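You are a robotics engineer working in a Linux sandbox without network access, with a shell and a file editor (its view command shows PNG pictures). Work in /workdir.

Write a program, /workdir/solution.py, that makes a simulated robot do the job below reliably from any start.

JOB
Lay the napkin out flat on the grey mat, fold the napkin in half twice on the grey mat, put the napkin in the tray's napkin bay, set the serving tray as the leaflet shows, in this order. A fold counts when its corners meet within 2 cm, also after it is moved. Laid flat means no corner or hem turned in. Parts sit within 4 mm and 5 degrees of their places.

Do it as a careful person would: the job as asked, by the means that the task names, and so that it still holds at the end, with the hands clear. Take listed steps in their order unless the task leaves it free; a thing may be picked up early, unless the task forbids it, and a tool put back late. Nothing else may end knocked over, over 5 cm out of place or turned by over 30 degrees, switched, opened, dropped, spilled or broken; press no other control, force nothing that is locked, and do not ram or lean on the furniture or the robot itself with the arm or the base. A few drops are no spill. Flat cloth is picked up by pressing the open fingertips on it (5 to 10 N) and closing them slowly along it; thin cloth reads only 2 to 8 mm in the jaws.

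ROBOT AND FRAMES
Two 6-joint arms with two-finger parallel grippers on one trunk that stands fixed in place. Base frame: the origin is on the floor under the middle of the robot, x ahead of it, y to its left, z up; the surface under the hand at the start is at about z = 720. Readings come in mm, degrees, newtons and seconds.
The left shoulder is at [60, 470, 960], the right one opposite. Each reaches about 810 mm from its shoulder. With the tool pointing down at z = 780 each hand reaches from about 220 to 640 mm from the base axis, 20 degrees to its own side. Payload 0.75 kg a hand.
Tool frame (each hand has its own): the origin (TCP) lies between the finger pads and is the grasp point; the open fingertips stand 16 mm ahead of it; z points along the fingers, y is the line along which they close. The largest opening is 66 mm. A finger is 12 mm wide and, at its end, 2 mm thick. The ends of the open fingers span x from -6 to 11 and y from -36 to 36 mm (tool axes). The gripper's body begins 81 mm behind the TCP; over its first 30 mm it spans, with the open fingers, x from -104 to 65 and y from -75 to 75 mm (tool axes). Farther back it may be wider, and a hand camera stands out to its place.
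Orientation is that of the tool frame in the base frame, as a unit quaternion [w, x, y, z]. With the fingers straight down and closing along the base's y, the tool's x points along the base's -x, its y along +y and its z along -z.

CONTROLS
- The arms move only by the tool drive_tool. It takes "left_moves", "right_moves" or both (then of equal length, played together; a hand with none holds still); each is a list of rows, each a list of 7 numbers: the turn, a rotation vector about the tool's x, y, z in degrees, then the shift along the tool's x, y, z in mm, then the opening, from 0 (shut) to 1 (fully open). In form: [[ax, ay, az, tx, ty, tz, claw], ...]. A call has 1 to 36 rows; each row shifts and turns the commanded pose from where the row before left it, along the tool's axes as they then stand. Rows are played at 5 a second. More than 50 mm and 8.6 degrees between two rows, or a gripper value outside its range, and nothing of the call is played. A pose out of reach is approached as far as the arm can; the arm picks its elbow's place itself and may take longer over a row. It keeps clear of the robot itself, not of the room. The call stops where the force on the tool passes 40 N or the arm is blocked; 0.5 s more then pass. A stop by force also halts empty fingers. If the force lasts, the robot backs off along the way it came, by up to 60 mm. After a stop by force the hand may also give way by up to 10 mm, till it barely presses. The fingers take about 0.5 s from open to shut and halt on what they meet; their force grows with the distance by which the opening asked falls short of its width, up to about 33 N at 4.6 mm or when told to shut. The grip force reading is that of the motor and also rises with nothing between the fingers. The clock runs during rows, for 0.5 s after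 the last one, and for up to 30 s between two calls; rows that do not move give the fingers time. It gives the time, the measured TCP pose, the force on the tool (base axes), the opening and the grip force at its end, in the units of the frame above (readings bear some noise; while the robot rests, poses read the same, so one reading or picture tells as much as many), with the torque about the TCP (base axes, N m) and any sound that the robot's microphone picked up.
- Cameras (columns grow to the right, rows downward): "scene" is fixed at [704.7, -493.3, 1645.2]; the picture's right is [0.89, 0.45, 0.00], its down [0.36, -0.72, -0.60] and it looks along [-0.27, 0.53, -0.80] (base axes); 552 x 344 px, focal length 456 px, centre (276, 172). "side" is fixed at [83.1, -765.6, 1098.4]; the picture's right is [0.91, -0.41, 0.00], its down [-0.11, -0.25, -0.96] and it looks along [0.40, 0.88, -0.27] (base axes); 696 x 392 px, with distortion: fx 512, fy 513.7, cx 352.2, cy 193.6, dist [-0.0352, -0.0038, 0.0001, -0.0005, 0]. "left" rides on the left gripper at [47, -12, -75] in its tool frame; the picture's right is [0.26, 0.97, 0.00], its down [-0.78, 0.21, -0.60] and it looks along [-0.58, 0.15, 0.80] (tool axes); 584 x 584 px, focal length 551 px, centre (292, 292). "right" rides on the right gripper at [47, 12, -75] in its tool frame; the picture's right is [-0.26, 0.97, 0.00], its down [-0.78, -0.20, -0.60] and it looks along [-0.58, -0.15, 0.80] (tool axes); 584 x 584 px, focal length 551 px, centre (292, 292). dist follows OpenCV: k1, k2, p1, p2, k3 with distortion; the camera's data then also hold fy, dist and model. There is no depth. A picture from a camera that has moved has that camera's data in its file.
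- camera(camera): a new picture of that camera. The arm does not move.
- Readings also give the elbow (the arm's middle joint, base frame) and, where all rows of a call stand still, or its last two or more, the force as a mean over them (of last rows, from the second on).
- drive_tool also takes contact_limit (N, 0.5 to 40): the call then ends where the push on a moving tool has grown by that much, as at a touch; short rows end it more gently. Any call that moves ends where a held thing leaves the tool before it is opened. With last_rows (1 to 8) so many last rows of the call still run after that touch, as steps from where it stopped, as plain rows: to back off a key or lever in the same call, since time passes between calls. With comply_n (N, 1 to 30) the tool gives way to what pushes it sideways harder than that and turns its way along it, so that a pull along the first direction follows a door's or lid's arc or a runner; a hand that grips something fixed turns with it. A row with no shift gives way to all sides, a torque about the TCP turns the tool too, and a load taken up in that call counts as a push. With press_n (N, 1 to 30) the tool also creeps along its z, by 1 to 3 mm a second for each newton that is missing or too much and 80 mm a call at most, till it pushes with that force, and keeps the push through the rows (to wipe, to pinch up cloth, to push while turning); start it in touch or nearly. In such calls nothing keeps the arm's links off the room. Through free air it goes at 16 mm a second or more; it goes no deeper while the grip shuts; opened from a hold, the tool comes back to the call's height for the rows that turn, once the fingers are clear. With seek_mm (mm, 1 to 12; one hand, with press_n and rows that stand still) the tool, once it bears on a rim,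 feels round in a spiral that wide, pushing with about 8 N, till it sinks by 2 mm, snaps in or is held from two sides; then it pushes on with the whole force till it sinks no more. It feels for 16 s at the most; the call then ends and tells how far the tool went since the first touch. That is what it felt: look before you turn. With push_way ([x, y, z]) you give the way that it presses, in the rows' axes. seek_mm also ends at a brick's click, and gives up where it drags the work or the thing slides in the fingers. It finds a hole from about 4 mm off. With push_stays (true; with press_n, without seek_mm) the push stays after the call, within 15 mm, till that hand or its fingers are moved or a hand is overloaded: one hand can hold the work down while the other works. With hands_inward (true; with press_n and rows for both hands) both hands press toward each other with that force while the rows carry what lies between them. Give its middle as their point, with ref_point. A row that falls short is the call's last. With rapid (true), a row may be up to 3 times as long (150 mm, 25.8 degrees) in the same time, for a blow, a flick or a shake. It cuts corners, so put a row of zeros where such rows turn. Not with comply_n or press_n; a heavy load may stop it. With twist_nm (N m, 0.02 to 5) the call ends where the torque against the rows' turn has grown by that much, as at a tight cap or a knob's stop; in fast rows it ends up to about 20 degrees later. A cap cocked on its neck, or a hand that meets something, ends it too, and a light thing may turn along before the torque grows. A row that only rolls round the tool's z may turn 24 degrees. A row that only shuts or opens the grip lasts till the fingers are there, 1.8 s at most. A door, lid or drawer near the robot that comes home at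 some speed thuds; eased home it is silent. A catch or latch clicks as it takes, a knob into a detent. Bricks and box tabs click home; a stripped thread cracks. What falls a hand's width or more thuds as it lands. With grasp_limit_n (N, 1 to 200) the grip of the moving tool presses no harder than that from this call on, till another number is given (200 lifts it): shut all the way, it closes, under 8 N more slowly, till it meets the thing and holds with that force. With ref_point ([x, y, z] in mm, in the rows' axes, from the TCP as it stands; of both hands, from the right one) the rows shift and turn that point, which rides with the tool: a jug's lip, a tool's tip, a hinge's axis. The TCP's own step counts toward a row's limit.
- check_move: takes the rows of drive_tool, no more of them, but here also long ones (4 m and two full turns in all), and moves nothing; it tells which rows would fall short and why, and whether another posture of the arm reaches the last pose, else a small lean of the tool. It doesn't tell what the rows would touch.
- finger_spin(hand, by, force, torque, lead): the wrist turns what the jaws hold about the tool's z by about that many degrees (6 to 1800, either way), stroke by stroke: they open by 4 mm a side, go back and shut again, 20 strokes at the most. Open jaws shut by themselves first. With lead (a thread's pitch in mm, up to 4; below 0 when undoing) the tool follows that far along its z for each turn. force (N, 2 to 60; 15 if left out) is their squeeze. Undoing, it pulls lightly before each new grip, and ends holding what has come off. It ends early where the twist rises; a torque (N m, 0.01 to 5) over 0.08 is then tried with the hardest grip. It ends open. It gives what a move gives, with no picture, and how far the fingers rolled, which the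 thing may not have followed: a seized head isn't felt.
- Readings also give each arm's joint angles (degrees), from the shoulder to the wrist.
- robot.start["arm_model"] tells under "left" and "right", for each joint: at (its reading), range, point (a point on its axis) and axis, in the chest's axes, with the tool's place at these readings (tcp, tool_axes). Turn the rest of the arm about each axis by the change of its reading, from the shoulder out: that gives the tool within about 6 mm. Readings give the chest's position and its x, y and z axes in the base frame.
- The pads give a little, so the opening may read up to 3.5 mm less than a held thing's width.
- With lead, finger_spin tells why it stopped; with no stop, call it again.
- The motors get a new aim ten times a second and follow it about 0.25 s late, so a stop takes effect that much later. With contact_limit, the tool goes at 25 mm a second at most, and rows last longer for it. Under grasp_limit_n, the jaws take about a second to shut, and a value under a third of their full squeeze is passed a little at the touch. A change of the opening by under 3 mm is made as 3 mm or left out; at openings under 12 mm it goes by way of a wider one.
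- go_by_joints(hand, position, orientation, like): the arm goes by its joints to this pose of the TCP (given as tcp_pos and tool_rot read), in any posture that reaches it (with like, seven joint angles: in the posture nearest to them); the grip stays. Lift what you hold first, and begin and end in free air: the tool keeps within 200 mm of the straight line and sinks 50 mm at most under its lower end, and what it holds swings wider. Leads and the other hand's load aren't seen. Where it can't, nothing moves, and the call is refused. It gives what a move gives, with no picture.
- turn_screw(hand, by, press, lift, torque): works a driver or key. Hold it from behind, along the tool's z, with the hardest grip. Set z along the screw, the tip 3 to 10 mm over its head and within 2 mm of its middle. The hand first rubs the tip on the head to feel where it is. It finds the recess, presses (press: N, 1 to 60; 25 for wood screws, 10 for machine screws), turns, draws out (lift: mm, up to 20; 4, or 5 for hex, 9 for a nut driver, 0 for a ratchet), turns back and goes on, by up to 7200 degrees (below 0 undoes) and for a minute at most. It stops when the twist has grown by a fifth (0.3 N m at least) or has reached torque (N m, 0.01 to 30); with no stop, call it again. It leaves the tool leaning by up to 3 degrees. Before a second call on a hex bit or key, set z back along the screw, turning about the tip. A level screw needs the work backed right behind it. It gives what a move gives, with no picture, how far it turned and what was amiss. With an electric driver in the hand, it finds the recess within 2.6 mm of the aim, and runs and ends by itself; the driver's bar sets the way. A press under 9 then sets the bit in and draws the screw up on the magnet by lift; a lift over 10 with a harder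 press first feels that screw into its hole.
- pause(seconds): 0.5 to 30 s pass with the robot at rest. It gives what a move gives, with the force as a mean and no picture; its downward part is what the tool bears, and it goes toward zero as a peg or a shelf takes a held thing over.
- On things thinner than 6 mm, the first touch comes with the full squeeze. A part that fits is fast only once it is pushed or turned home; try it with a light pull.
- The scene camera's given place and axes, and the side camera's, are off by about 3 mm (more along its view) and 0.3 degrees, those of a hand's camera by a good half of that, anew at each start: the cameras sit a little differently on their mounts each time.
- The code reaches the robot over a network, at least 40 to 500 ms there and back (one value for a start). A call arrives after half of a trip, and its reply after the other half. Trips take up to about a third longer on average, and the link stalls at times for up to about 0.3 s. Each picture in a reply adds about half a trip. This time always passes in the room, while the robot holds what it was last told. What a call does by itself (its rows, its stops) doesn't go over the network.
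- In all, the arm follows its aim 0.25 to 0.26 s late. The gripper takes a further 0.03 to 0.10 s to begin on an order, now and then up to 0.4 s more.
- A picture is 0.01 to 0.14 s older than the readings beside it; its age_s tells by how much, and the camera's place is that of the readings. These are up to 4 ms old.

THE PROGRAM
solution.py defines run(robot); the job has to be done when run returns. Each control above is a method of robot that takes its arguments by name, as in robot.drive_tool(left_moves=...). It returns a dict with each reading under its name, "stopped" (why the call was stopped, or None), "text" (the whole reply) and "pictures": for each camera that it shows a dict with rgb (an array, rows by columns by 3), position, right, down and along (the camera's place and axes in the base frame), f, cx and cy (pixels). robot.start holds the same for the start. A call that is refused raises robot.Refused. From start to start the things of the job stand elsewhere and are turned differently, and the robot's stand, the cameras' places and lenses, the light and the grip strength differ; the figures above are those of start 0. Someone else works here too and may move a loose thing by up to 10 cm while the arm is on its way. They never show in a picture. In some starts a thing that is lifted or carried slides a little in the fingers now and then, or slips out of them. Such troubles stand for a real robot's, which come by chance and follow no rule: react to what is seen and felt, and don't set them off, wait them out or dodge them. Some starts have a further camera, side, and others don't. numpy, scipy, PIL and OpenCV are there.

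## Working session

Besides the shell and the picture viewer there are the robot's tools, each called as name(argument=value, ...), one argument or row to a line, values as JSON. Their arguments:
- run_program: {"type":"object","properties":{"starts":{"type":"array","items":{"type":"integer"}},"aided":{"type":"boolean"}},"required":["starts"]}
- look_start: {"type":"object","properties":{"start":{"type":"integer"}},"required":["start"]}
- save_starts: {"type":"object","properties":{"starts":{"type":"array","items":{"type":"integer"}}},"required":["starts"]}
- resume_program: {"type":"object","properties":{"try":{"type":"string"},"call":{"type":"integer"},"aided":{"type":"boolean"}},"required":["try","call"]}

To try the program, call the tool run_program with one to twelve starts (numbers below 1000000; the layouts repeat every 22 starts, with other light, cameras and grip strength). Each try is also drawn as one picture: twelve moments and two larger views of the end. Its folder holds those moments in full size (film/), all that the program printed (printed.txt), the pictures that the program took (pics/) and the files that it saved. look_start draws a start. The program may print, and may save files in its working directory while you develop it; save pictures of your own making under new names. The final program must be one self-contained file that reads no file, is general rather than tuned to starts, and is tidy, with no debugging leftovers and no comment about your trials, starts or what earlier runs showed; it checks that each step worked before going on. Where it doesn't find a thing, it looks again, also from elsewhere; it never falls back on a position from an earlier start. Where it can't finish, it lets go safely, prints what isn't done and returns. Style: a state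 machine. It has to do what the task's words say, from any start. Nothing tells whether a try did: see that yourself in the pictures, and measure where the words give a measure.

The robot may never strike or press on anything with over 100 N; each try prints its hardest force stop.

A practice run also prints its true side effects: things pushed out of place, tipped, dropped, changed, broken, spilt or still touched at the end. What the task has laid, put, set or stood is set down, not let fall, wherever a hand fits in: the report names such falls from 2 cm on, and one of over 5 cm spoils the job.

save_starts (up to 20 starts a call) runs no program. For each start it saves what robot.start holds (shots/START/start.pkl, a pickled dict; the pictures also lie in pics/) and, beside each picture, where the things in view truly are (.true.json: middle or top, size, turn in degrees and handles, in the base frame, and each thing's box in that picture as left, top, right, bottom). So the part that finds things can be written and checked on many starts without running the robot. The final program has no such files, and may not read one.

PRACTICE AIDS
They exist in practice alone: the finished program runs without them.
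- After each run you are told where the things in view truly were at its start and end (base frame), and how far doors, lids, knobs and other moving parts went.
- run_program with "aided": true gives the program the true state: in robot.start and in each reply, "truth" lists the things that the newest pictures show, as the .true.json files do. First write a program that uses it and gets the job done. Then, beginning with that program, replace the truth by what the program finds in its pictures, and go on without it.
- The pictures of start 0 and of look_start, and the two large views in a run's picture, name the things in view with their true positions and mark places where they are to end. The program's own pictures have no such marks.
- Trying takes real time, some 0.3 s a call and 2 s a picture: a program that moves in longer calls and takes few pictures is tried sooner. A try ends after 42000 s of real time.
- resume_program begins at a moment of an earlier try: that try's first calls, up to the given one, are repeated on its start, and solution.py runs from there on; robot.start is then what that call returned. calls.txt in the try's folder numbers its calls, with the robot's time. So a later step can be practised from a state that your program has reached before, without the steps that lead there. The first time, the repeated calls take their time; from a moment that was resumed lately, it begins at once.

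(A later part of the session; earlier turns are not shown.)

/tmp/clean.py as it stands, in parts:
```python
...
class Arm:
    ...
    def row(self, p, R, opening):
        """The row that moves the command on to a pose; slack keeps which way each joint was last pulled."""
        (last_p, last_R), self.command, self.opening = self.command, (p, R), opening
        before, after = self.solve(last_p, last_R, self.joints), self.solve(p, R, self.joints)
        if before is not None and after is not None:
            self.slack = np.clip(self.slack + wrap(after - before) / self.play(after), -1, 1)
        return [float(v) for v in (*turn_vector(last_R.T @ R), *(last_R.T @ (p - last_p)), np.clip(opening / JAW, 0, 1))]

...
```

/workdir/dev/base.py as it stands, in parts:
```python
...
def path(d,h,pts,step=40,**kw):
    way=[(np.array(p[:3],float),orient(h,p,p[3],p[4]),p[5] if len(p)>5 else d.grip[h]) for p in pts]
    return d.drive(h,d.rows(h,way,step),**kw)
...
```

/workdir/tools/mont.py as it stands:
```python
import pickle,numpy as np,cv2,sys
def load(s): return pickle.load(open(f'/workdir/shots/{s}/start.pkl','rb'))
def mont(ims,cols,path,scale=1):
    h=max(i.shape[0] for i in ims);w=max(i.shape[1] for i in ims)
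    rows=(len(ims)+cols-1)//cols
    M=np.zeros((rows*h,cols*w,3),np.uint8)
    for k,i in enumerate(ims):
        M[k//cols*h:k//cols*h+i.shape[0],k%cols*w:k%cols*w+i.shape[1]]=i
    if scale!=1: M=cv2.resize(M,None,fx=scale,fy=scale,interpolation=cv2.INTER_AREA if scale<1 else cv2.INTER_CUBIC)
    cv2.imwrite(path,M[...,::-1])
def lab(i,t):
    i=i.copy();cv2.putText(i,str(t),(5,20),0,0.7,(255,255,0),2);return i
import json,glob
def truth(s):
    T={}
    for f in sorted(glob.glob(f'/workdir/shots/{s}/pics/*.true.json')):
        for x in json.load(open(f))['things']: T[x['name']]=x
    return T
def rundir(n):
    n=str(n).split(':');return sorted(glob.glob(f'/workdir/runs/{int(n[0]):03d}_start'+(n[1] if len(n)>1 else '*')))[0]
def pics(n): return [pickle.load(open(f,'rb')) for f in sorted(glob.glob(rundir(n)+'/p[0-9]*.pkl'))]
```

View /workdir/view/m.png

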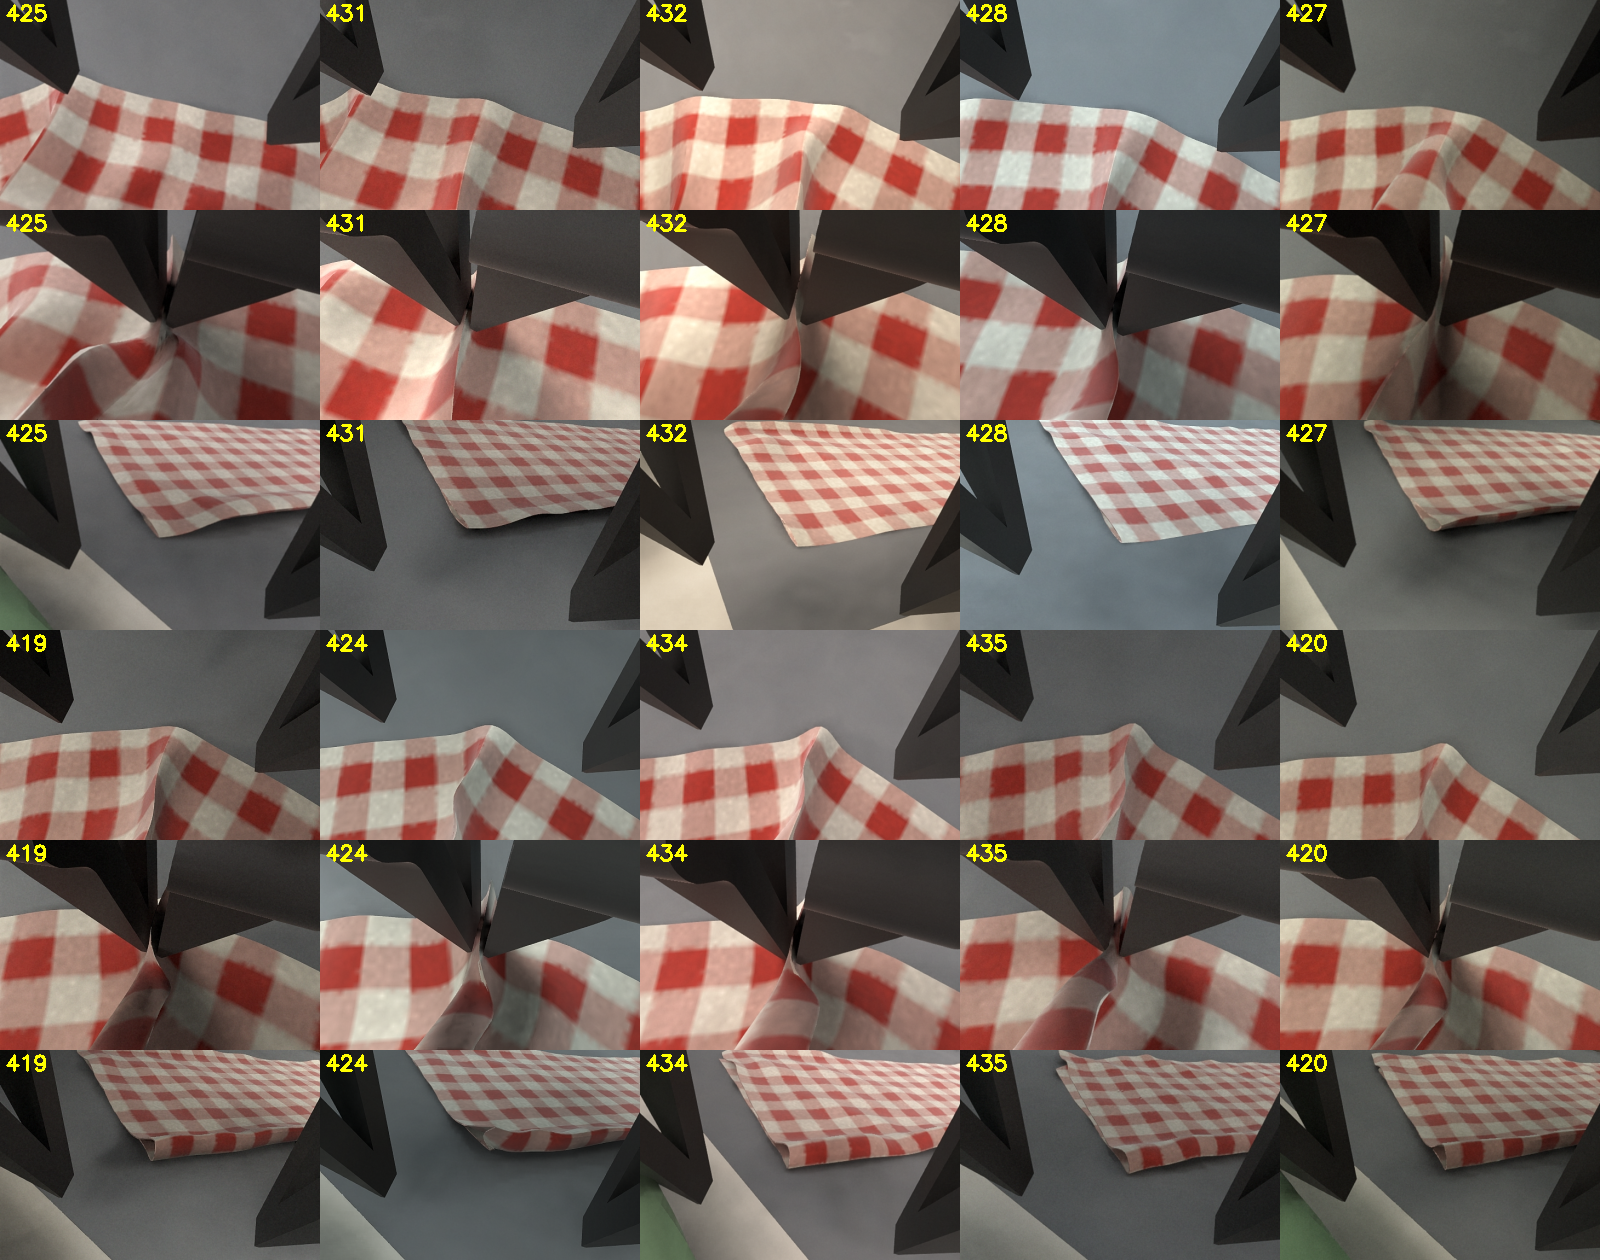

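```bash
cd /workdir/tools; cat > /tmp/v.py <<'E'
import sys;sys.path.insert(0,'/workdir/tools')
from geo import *
ims=[]
for no in (428,427,419,434):
    P=pics(f'221:{no}');row=[]
    for st,tag in (('mark_hem','gathered'),('pinch_hem','gathered')):
        q=[p for p in P if p['state']==st and p['tag']==tag]
        im=q[0]['rgb'][::-1,::-1][230:,90:490]
        row.append(lab(np.clip(255*(im/255.)**0.65,0,255).astype(np.uint8),str(no)))
    ims.append(np.vstack(row))
mont(ims,4,'/workdir/view/m2.png')
ims=[]
for no in (420,425,428,419,431,427,432):
    for p in [p for p in pics(f'221:{no}') if p['state']=='stow' and p['tag']=='scoop']:
        ims.append(lab(cv2.resize(np.clip(255*(p['rgb'][::-1,::-1]/255.)**0.7,0,255).astype(np.uint8),(320,320),interpolation=cv2.INTER_AREA),str(no)))
mont(ims,5,'/workdir/view/m.png')
E
python3 /tmp/v.py; python3 ph.py 221; for n in 420 425 428 419 431 427 432; do echo -n "$n "; sed -n '/== stow/,/scoop w/p' ../runs/221_start$n/log.txt | grep -E 'toe|scoop w' | sed 's/^\[[0-9]*\] *//' | tr '\n' ' '; echo; done; python3 /tmp/v.py
```

```text
-5 425f lo2.6 m[mv 26 26 tip 0 w2.0 r523] len371 lo1.0 p[mv 9 7 tip 1 w1.6 r482] dz 8
-2 431f lo-2.9 m[mv 16 20 tip 1 w2.6 r548] len375 lo-2.7 p[mv 15 5 tip -1 w2.3 r488] dz 8
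-1 432f lo0.6 m[mv 17 16 tip -0 w3.1 r483] len374 lo3.0 p[mv 8 8 tip 2 w2.4 r454] dz 7
2 428f lo-1.1 m[mv 20 18 tip -0 w2.3 r546] len319 len378 lo2.8 p[mv 8 15 tip 2 w2.3 r467] dz 4
2 428f lo-1.2 m[mv 15 20 tip 0 w2.3 r556] len286 len379 lo3.7 p[mv 7 16 tip 2 w2.3 r385] dz 6
7 427f lo1.1 m[mv 12 23 tip 2 w1.9 r460] len371 lo4.6 p[mv 8 14 tip 1 w1.9 r455] dz 10
15 419f lo-0.3 m[mv 12 20 tip 2 w2.2 r459] len377 lo7.1 p[mv 9 17 tip 1 w2.4 r442] dz -8
17 424f lo-3.6 m[mv 19 24 tip -1 w2.4 r492] len382 lo6.4 p[mv 11 15 tip -0 w3.2 r475] dz -8
22 434f lo3.5 m[mv 5 19 tip 2 w1.8 r511] len368 lo8.2 p[mv 9 13 tip -0 w2.2 r466] dz -11
31 435f lo-2.2 m[mv 16 20 tip -2 w1.9 r492] len371 lo5.8 p[mv 9 13 tip 0 w4.6 r448] dz -13
36 420f lo-1.9 m[mv 15 19 tip 2 w2.2 r466] len372 lo6.2 p[mv 10 16 tip 2 w2.2 r439] dz -14
420 toe [ 5.7 12.6  0.1] scoop w 2.7 
425 toe [ 7.4 18.8  1.2] scoop w 2.7 
428 toe [ 0.2 16.5  0.9] scoop w 2.7 
419 toe [ 4.7 11.7 -0.6] scoop w 11.1 
431 toe [ 3.5 15.1  2.1] scoop w 2.6 
427 toe [ 7.9 16.5  1.5] scoop w 1.9 toe [ 5.6 17.1  2.3] scoop w 2.1 toe [ 6.2 15.7  2.3] scoop w 2.2 
432 toe [ 0.1 16.3  1.3] scoop w 2.0 toe [-1.8 17.3  1.8] scoop w 2.2 
```

View /workdir/view/m2.png

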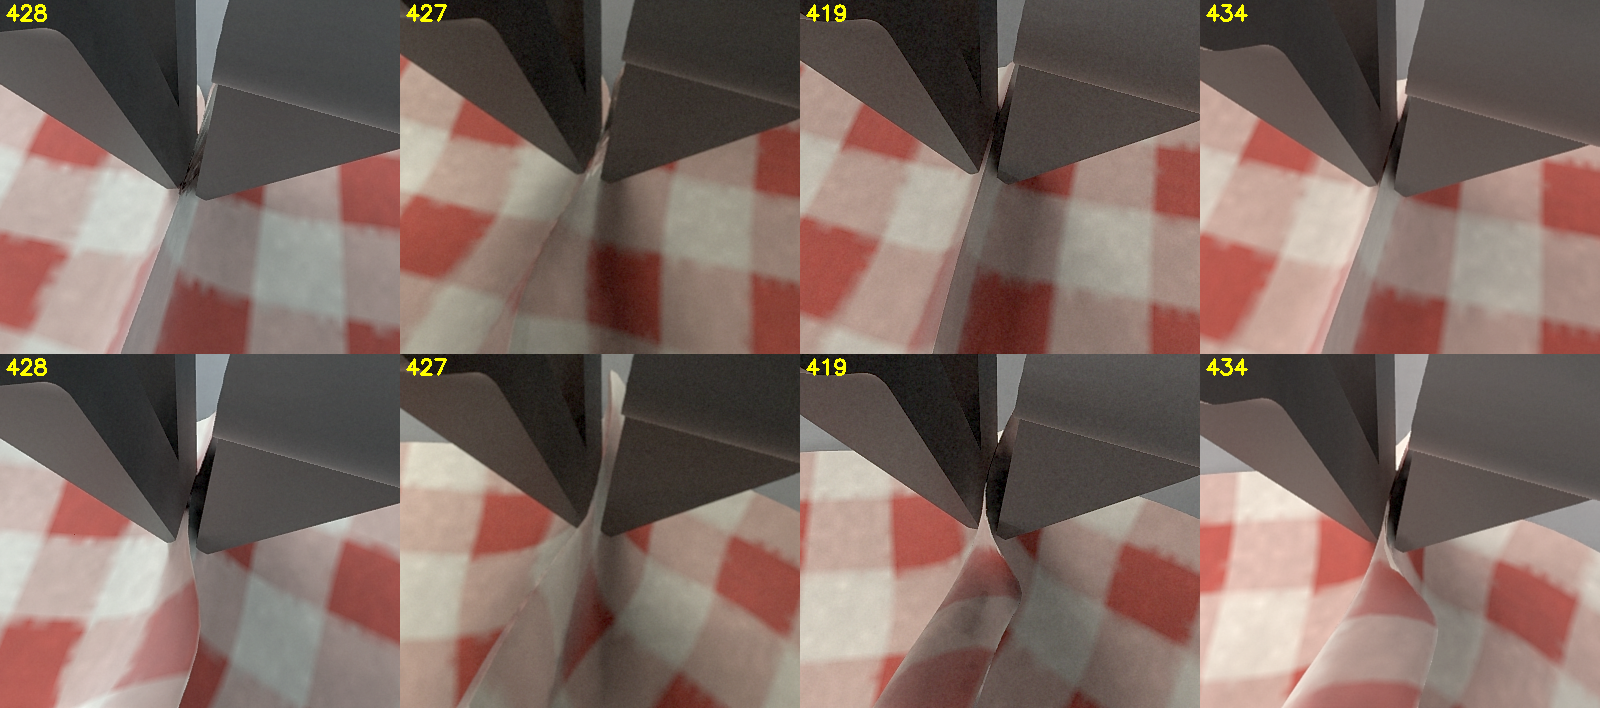

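View /workdir/view/m.png

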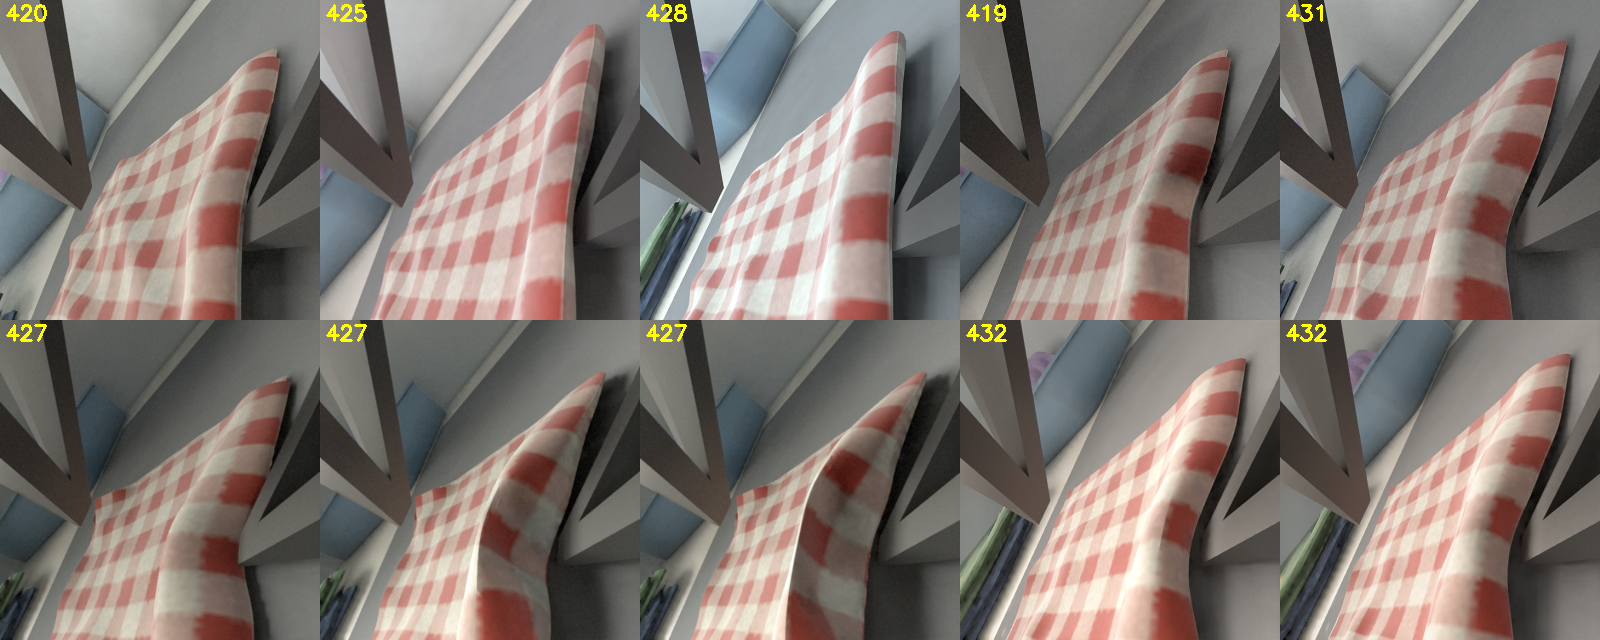

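```bash
cd /workdir; ls; wc -c src/*; head -c 20000 src/f_cloth.py
```

```text
__pycache__
cmd
dev
go.sh
looks.pkl
mk.sh
old
pics
plan.json
runs
shots
solution.py
squares.pkl
src
src_103
src_130
src_171
src_176
src_182
src_188
src_213
src_214a
src_215a
src_216
src_219
src_220
start0
tools
var
view
 34369 src/a_core.py
  3563 src/b_calib.py
  4539 src/c_plan.py
 13757 src/d_cloth_sight.py
  6284 src/e_part_sight.py
 41036 src/f_cloth.py
 21896 src/g_parts.py
  6833 src/h_job.py
  6562 src/z_dev.py
138839 total


# ------------------------------------------------------ handling the napkin

CLOTH = TABLE + 1       # where the fingertips meet flat cloth
ANY_ROLL = (0, 90, -90, 155, -155)
PATIENCE = 4800.0       # after so many seconds the napkin is not taken up anew


class NapkinSteps:
    """The states that take the napkin from a heap to the tray's bay. Each returns the next one."""

    def look_down(self, spot, height=500.0, level=CLOTH, beyond=-np.inf, wide=False):
        """See the lying napkin from above: all of it that lies to the left of beyond."""
        arm, spot, views = self.left, at(spot, TABLE), []
        spots = [spot + heading(arm.azimuth(spot) + side) * 100 for side in (-90, 90)] if wide else [spot]
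        while len(views) < len(spots):
            self.body.go(arm, arm.overlooking(spots[len(views)], height), speed=230)
            _D.tag = 'down'  #D
            views.append(self.body.view(arm))
            if len(views) == len(spots):
                napkin = Lying(views, level)
                hidden = napkin.hidden[napkin.hidden[:, 1] > beyond]
                if len(hidden) > 4 and len(views) < 6:
                    spots.append(at(hidden[np.argmax(norm(hidden[:, None] - spots).min(1))], TABLE))
        self.napkin_place = napkin.frame.middle
        nap('   seen', False); log('   views', len(views), 'share', round(napkin.share, 2), 'size', napkin.frame.size, 'yaw', round(napkin.frame.yaw, 1), 'at', napkin.frame.middle[:2])  #D
        return napkin

    def look_round(self, arm, grip, level, distance):
        """See the lower end of the hanging napkin from three sides."""
        target = at(grip, level)
        stops = {angle: arm.sighting(target - heading(arm.azimuth(target) + angle) * distance, target)
                 for angle in range(-80, 81, 5)}
        stops = {angle: stop for angle, stop in stops.items() if stop and (90 if level > 1000 else 240) < stop[0][0] < 560}
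        if not stops:
            raise Trouble("the hanging napkin cannot be looked at")
        least, most = min(stops) + 40, max(stops) - 40
        middle = np.clip(0, least, most) if least < most else (least + most) / 2
        views = []
        for angle in (middle - 40, middle, middle + 40):
            self.body.go(arm, stops[min(stops, key=lambda other: abs(other - angle))], speed=240)
            _D.tag = 'round!'  #D
            views.append(self.body.view(arm))
        hanging = Hanging(views, grip)
        nap('   hang', False); log('   grip', grip, 'tip', hanging.tip, hanging.sure)  #D
        return hanging

    def rest(self, arm):
        return arm.aim((260, 300 * arm.side, 1050), 30, opening=JAW)

    def find_napkin(self):
        """Look for the napkin all over the table."""
        views = []
        for arm, ys in ((self.right, (-250, -50)), (self.left, (100, 350, 620))):
            self.body.go_both([self.rest(self.left)], [self.rest(self.right)], speed=230)
            for y in ys:
                self.body.go(arm, arm.overlooking(np.array([430, y, TABLE]), 500), speed=230)
                views.append(self.body.view(arm))
        self.napkin_place = Lying(views, TABLE + 15).frame.middle
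        return "lift_napkin"

    def lift_napkin(self):
        """Pinch the napkin where it sticks out farthest, which is at a corner or near one."""
        body, left = self.body, self.left
        if body.time > PATIENCE:
            return "finish"
        self.visits.clear()
        body.go(self.right, self.rest(self.right), speed=230)
        napkin = self.look_down(self.napkin_place, 420, BAY_FLOOR + 3)
        middle = napkin.points.mean(0)
        inward, depth = (24, 6) if self.tray.margin(middle) > 0 else (42, 24)
        spots = napkin.outline + unit(middle - napkin.outline) * inward
        awkward = ((self.bay.margin(spots) < 32) & (self.tray.margin(spots) > -40) | (spots[:, 0] < 250)
                   | (norm((spots - left.shoulder)[:, :2]) > 650) | (norm(spots - self.missed) < 20) | (napkin.depth(spots) < depth))
        scores = (norm(spots - middle) if self.wanted is None else -norm(spots - self.wanted)) - 1000 * awkward
        spot = spots[scores.argmax()]
        if napkin.share > 0.6:
            # Held a little beside a corner, the napkin hangs with its side corners apart.
            spot = spots[np.argmax(scores - 1000 * (norm(spots - spot) < 25))]
        floor = BAY_FLOOR if self.bay.margin(spot) > 0 else TRAY_TOP if self.tray.margin(spot) > 0 else TABLE
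        spot = self.missed = at(spot, floor + 1)
        yaw = left.standing_yaw(spot, left.handy(spot, bearing(spot - middle), 50))
        body.pinch(left, spot, left.standing(spot, yaw), 40 if floor > TABLE else 58, within=5)
        self.missed, self.wanted = np.zeros(3), None
        body.go(left, left.aim(at(spot, TABLE + 120), 15), left.aim(at(middle, TABLE + 450), 60))
        self.napkin_place = np.array([360.0, 100.0, TABLE])
        return "take_hem"

    def hands(self):
        """The hand that holds the napkin, and the other one."""
        for arm in self.body.arms:
            if arm.holds:
                return arm, self.body.other(arm)
        raise Trouble("the napkin slipped from the hand")

    def hang_up(self):
        """Hold the napkin so that its tip hangs before the other hand's camera, and see it there."""
        holder, taker = self.hands()
        high = np.array([320.0, 130.0 * holder.side, 1400.0 if holder is self.left else 1560.0])
        self.body.move({holder: [holder.aim(high, 80)], taker: [self.rest(taker)]})
        for _ in range(2):
            try:
                self.hanging = self.look_round(taker, holder.place, 1100, 340)
                rise = min(1100 - self.hanging.tip[2], 1570 - high[2])
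                if abs(rise) < 50 and self.hanging.sure:
                    return "pass_tip"
            except Trouble:
                rise = -150
            high = high + rise * UP
            self.body.go(holder, holder.aim(high, 80))
        self.hanging = self.look_round(taker, holder.place, 1110, 340)
        return "pass_tip"

    def pass_tip(self):
        """Take the hanging napkin's lowest tip, a corner, with the free hand, and let it hang from that."""
        body, (holder, taker) = self.body, self.hands()
        hanging, side = self.hanging, holder.side
        spot = hanging.tip + np.clip(hanging.section(15)[0] - hanging.tip, -8, 15) * [0.7, 0.7, 1]
        half = hanging.section(27)[1]
        R = min((taker.nearest_attitude(spot - 25 * UP, 155, roll) for roll in (0, -30, 30, -55, 55)),
                key=lambda axes: max(abs(axes[:, 1] @ half), 12))
        log('   half', half, 'across', round(abs(R[:, 1] @ half)))  #D
        self.close_on(taker, spot - R[:, 2] * 3, R, R[:, 2] * 60 + 10 * UP)
        length, low, high = holder.place[2] - taker.place[2], taker.place, np.array([340.0, 40.0 * side, 1410.0])
        body.move({holder: [holder.aim(low + length * np.array([0, 0.65 * side, 0.4]), 60),
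                            holder.aim(high + length * np.array([0, 0.6 * side, -0.55]), 50)],
                   taker: [taker.aim(low + [0, -20 * side, 40], 110), taker.aim(high, 90)]})
        body.grip(holder, JAW)
        body.go(holder, holder.aim(holder.place + [-30, 100 * side, -60], 50))
        return "take_hem"

    def close_on(self, arm, grip, R, way):
        """Come along a way to hanging cloth and close on it."""
        lean, roll, side = arm.stance(grip, R)
        before = (grip - way, R if arm.reaches(grip - way, R) else arm.nearest_attitude(grip - way, lean, roll, side), JAW)
        self.body.go(arm, before)
        _D.tag = 'near!'; self.body.view(arm)  #D
        self.body.go(arm, (grip - unit(way) * 6, R, JAW), speed=120)
        self.body.settle(arm, grip, within=3)
        _D.tag = 'at!'; self.body.view(arm)  #D
        self.body.grip(arm, 0, 2)
        show(arm, '   closed')  #D
        if not arm.holds:
            self.body.go(arm, before)
            raise Trouble("the fingers missed the hanging napkin")

    def take_hem(self):
        """With one corner in the left hand, take a hem close to the opposite corner, where it hangs singly."""
        left, right = self.left, self.right
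        if self.hands()[0] is right:
            return "hang_up"
        self.body.go(left, left.aim((340, 40, 1460), 90))
        try:
            hanging = self.look_round(right, left.place, 980, 290)
        except Trouble:
            hanging = None
        if not hanging or left.place[2] - hanging.tip[2] < 1.17 * NAPKIN:
            return "hang_up"
        middle, half = hanging.section(48)
        options = []
        for hem in (middle + half, middle - half):
            for off in range(-40, 41, 10):
                for lean in (115, 100, 85, 70):
                    yaw = bearing(middle - hem) + off
                    R = facing(yaw, lean)
                    grip = hanging.tip + (hem - hanging.tip) * 0.5 + R[:, 2] * 4
                    if right.reaches(grip, R) and right.reaches(grip - R[:, 2] * 70, R):
                        awkward = max(0, abs(wrap(yaw - right.azimuth(grip) - 10)) - 30)
                        options.append((abs(off) + 0.5 * (115 - lean) + 0.6 * awkward, grip, R))
        if not options:
            raise Trouble("no hem of the hanging napkin is within reach")
        _, grip, R = min(options, key=lambda option: option[0])
        log('   section', middle, half, 'grip', grip, 'yaw', round(bearing(R[:, 2])))  #D
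        self.close_on(right, grip, R, R[:, 2] * 70)
        return "lay_double"

    def lay_double(self):
        """Lay the napkin down doubled on a slant, which leaves a neighbour of the right hand's corner bare."""
        body, left, right = self.body, self.left, self.right
        chord = min(norm(left.place - right.place), 456)
        radius = 765 + np.clip(0.75 * (self.mat.middle[1] - 520), -120, 0)
        low = np.array([330.0, 20.0, 1020.0])
        lefts = [left.aim(low + (chord - 15) * unit([0.1, 0.4, 0.9]), 80),
                 left.aim(low + [0, 40, 10] + (chord - 15) * unit([0.2, 0.9, 0.5]), 50, -50)]
        rights = [right.rolled(low, 130, -80), right.rolled(low + [0, 40, 10], 110, -90)]
        for azimuth, height, slack in ((72, 315, 8), (68.5, 265, 8), (61, 140, 8), (57, 45, 36)):
            way = heading(azimuth)
            lefts.append(left.aim(at(right.shoulder + way * (radius + chord - slack), TABLE + height), 0, azimuth - 180))
            rights.append(right.rolled(at(right.shoulder + way * radius, TABLE + max(height, 180)), 70, -90))
        body.go_both(lefts[:3], rights[:3], speed=170)
        body.wait(0.5)
        nap('hung')  #D
        body.go_both(lefts[3:], rights[3:], speed=130)
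        if not left.holds or not right.holds:
            raise Trouble("the napkin slipped from a hand")
        self.bare_side = bearing(left.tips - right.tips) + 118
        body.grip(left, JAW, 2)
        body.go(left, left.aim(left.place + [0, 30, 120]))
        return "take_neighbour"

    def take_neighbour(self):
        """Pinch the bare corner with the left hand."""
        body, left, right = self.body, self.left, self.right
        napkin = self.look_down(right.tips + heading(self.bare_side - 63) * 240, 400, beyond=np.inf)
        corner, hems, cut = napkin.corner(self.bare_side)
        held, free = sorted(hems, key=lambda hem: -hem @ unit(right.tips - corner))
        log('   corner', corner, 'cut', round(cut), 'apart', round(norm(corner - right.tips)), 'held', round(bearing(held)), round(bearing(right.tips - corner)))  #D
        spot = corner + free * 33 + held * 14
        if (cut > 26.5 or not 0.55 < norm(corner - right.tips) / NAPKIN < 1.1 or self.tray.margin(spot) > -32
                or held @ unit(at(right.tips - corner, 0)) < 0.9):
            raise Trouble("no neighbouring corner lies bare")
        try:
            body.pinch(left, spot, left.standing(spot, bearing(held)), 40, within=4)
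        except Trouble:
            spot = spot + free * 8 + held * 6
            body.pinch(left, spot, left.standing(spot, bearing(held)), 50, within=4)
        if left.width > 2.95:
            body.let_go(left)
            raise Trouble("two corners were pinched together")
        body.go(left, left.aim(left.place + 80 * UP + 20 * held, 0, bearing(held)), speed=120)
        if cut < 13 and self.visits["take_neighbour"] < 4 and napkin.has_like_hems(corner, hems):
            # The cloth folds truer when such a corner is the right hand's, so the napkin is hung from this one.
            log('   like hems')  #D
            body.grip(right, JAW, 2)
            body.go_both([left.aim(at(spot, TABLE + 480), 60)], [self.rest(right)])
            return "take_hem"
        return "lay_flat"

    def lay_flat(self):
        """Hold the napkin up by two neighbouring corners and draw it down toward the robot."""
        body, left, right = self.body, self.left, self.right
        far, near = right.within_reach(min(645, self.mat.middle[0] + 150), 768), right.within_reach(312, 686)
        back = unit(at(far - near, 0))
        across = np.cross(UP, back)

        def pair(p, lean, roll, drop=0.0):
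            return left.aim(p + across * 335 - drop * UP, 0, bearing(-across)), right.rolled(p, lean, roll)

        high = pair(far + 400 * UP, 70, -165)
        body.go_both([left.aim((520, 450, 1080), 0, -100), high[0]], [right.rolled((500, 120, 1100), 70, -130), high[1]], speed=170)
        body.wait(1.5)
        nap('curtain')  #D
        body.go_both(*zip(pair(far - back * 22 + 370 * UP, 70, -165), pair((far + near) / 2 + 200 * UP, 60, -160),
                          pair(near + back * 52 + 72 * UP, 48, -150, 15), pair(near + 42 * UP, 40, -150, 2)), speed=150)
        nap('laid')  #D
        if not left.holds or not right.holds:
            raise Trouble("the napkin slipped from a hand")
        body.grip(right, 30, 2)
        body.go(right, (right.place - right.pose[1][:, 2] * 90 - back * 20, None, None))
        body.smooth_out(left, back * 14)
        body.go(right, self.rest(right), speed=230)
        self.napkin_place = near + (back + across) * NAPKIN / 2
        return "spread"

    def clearance(self, outline):
        """How far an outline keeps inside the mat and off the tray."""
        return np.minimum(self.mat.margin(outline), -self.tray.margin(outline)).min(-1)

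    def pressable(self, spots):
        return (self.tray.margin(spots) < -45) & (norm((spots - self.left.shoulder)[..., :2]) < 640) & (spots[..., 0] > 235)

    def shift(self, napkin, size, cost):
        """Slide the napkin by that spot and way which bring it to the frame of least cost; it turns as it trails the fingers."""
        frame = napkin.frame
        spots = napkin.points[np.abs(napkin.depth(napkin.points) - 32) < CELL]
        spots = spots[self.pressable(spots)]
        if not len(spots):
            raise Trouble("the napkin cannot be slid from where it lies")
        spots = spots[np.unique(bearing(spots - frame.middle) // 9, return_index=True)[1], None, None]
        lever, lead = norm(spots - frame.middle), bearing(spots - frame.middle)
        skew, run = np.arange(-56.0, 57, 4)[:, None], np.arange(20.0, 330, 8)
        trail = lever + frame.size @ frame.size / 12 / lever
        turned = skew - 2 * np.degrees(np.arctan(np.tan(np.radians(skew) / 2) * np.exp(-run / trail)))
        goals = spots + heading(lead + skew) * run[:, None]
        ends = Frame(goals - heading(lead + turned) * lever[..., None], frame.yaw + turned, size)
        costs = cost(ends) + 0.02 * run + 0.006 * skew ** 2 + 1e4 * ~self.pressable(goals)
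        best = np.unravel_index(costs.argmin(), costs.shape)
        log('   shift', spots[best[0], 0, 0], goals[best], 'skew', skew[best[1]], 'to', ends.middle[best], round(ends.yaw[best]))  #D
        self.body.slide(self.left, spots[best[0], 0, 0], goals[best], turned[best])
        self.napkin_place, self.napkin_yaw = ends.middle[best], ends.yaw[best]

    def pull(self, napkin, way, moved=0.0):
        """Slide the napkin straight that way by its leading edge."""
        way, middle = at(way, 0), napkin.points.mean(0) + moved
        spots = napkin.points[napkin.depth(napkin.points) > 30] + moved
        spots = spots[self.pressable(spots) & self.pressable(spots + way)]
        if not len(spots):
            raise Trouble("the napkin cannot be slid from where it lies")
        spot = spots[np.argmax((spots - middle) @ way - 2 * norm(np.cross(spots - middle, way)))]
        log('   pull', spot, way)  #D
        self.body.slide(self.left, spot, spot + way)
        self.napkin_place = napkin.frame.middle + moved + way

    def flat_cost(self, frame):
        """The open napkin should lie clear on the mat, and close to the right arm."""
        return 0.07 * norm(frame.middle - self.right.shoulder) - np.minimum(self.clearance(frame.outline), 24) \
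            + np.maximum(240 - frame.corners[..., 0].min(-1), 0)

    def fetch_corner(self, napkin, index):
        """Slide the open napkin until that corner is within the left hand's reach, if need be a little off the mat."""
        def cost(frame):
            on_mat, off_tray = self.mat.margin(frame.outline).min(-1), -self.tray.margin(frame.outline).max(-1)
            too_far = norm((frame.corners[..., index, :] - self.left.shoulder)[..., :2]) - 630
            lacks = np.maximum([too_far, 10 - on_mat, -25 - on_mat, 14 - off_tray, 215 - frame.corners[..., 0].min(-1)], 0)
            return np.tensordot([1, 0.3, 2, 2, 2], lacks, 1)
        self.shift(napkin, (NAPKIN, NAPKIN), cost)

    def turn_out(self, corner, out, cut):
        """Lift a corner that lies tucked under, and set it down tip first."""
        body, left = self.body, self.left
        spot = corner - out * (2 * cut + 14)
        R = left.standing(spot, left.standing_yaw(spot, bearing(out)))
        body.pinch(left, spot, R, 50, within=4)
        body.go(left, left.poised(spot + out * 20 + 45 * UP, turn(np.cross(out, UP) * 25) @ R), speed=100)
        nap('ear'); pic(body, left, 'ear')  #D
        body.go(left, left.poised(spot + out * 12 + 24 * UP, R), speed=100)
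        body.smooth_out(left, -out * 20)

    def spread(self):
        """Slide the napkin onto the mat and work out its ripples and turned corners."""
        tugs = stretches = 0
        ears, fetched = np.zeros(4, int), None
        for _ in range(18):
            napkin = self.look_down(self.napkin_place, wide=True)
            if napkin.share < (0.84 if tugs else 0.7):
                raise Trouble("the napkin does not lie open")
            if fetched is None and self.clearance(napkin.outline) < 5:
                self.shift(napkin, (NAPKIN, NAPKIN), self.flat_cost)
                continue
            corners, hems, cuts = napkin.corners()
            lacks, self.wanted = NAPKIN - norm(corners - np.roll(corners, 1, 0)), corners[0]
            short, long = sorted(corners[2:] - corners[:2], key=norm)
            log('   sides', NAPKIN - lacks, 'cuts', np.round(cuts), 'diagonals', round(norm(short)), round(norm(long)))  #D
            turned = cuts - np.where(ears > 0, 13, 9.5)
            worst = turned.argmax() if fetched is None else fetched
            open_wide = fetched is not None or napkin.share > 0.94 and (lacks.max() < 12 or cuts.max() > 20)
            if open_wide and turned[worst] > 0 and ears[worst] < 4:
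                out = -unit(hems[worst].sum(0))
                if fetched is None and norm((corners[worst] - self.left.shoulder)[:2]) > 655:
                    log('   fetch', worst)  #D
                    self.fetch_corner(napkin, worst)
                    fetched = worst
                    continue
                ears[worst] += 1
                log('   ear', worst, ears[worst])  #D
                with suppress(Trouble):
                    if ears[worst] % 2:
                        self.body.wipe(self.left, corners[worst] - out * 1.4 * cuts[worst], out, 0.6 * cuts[worst] + 24)
                    else:
       
```

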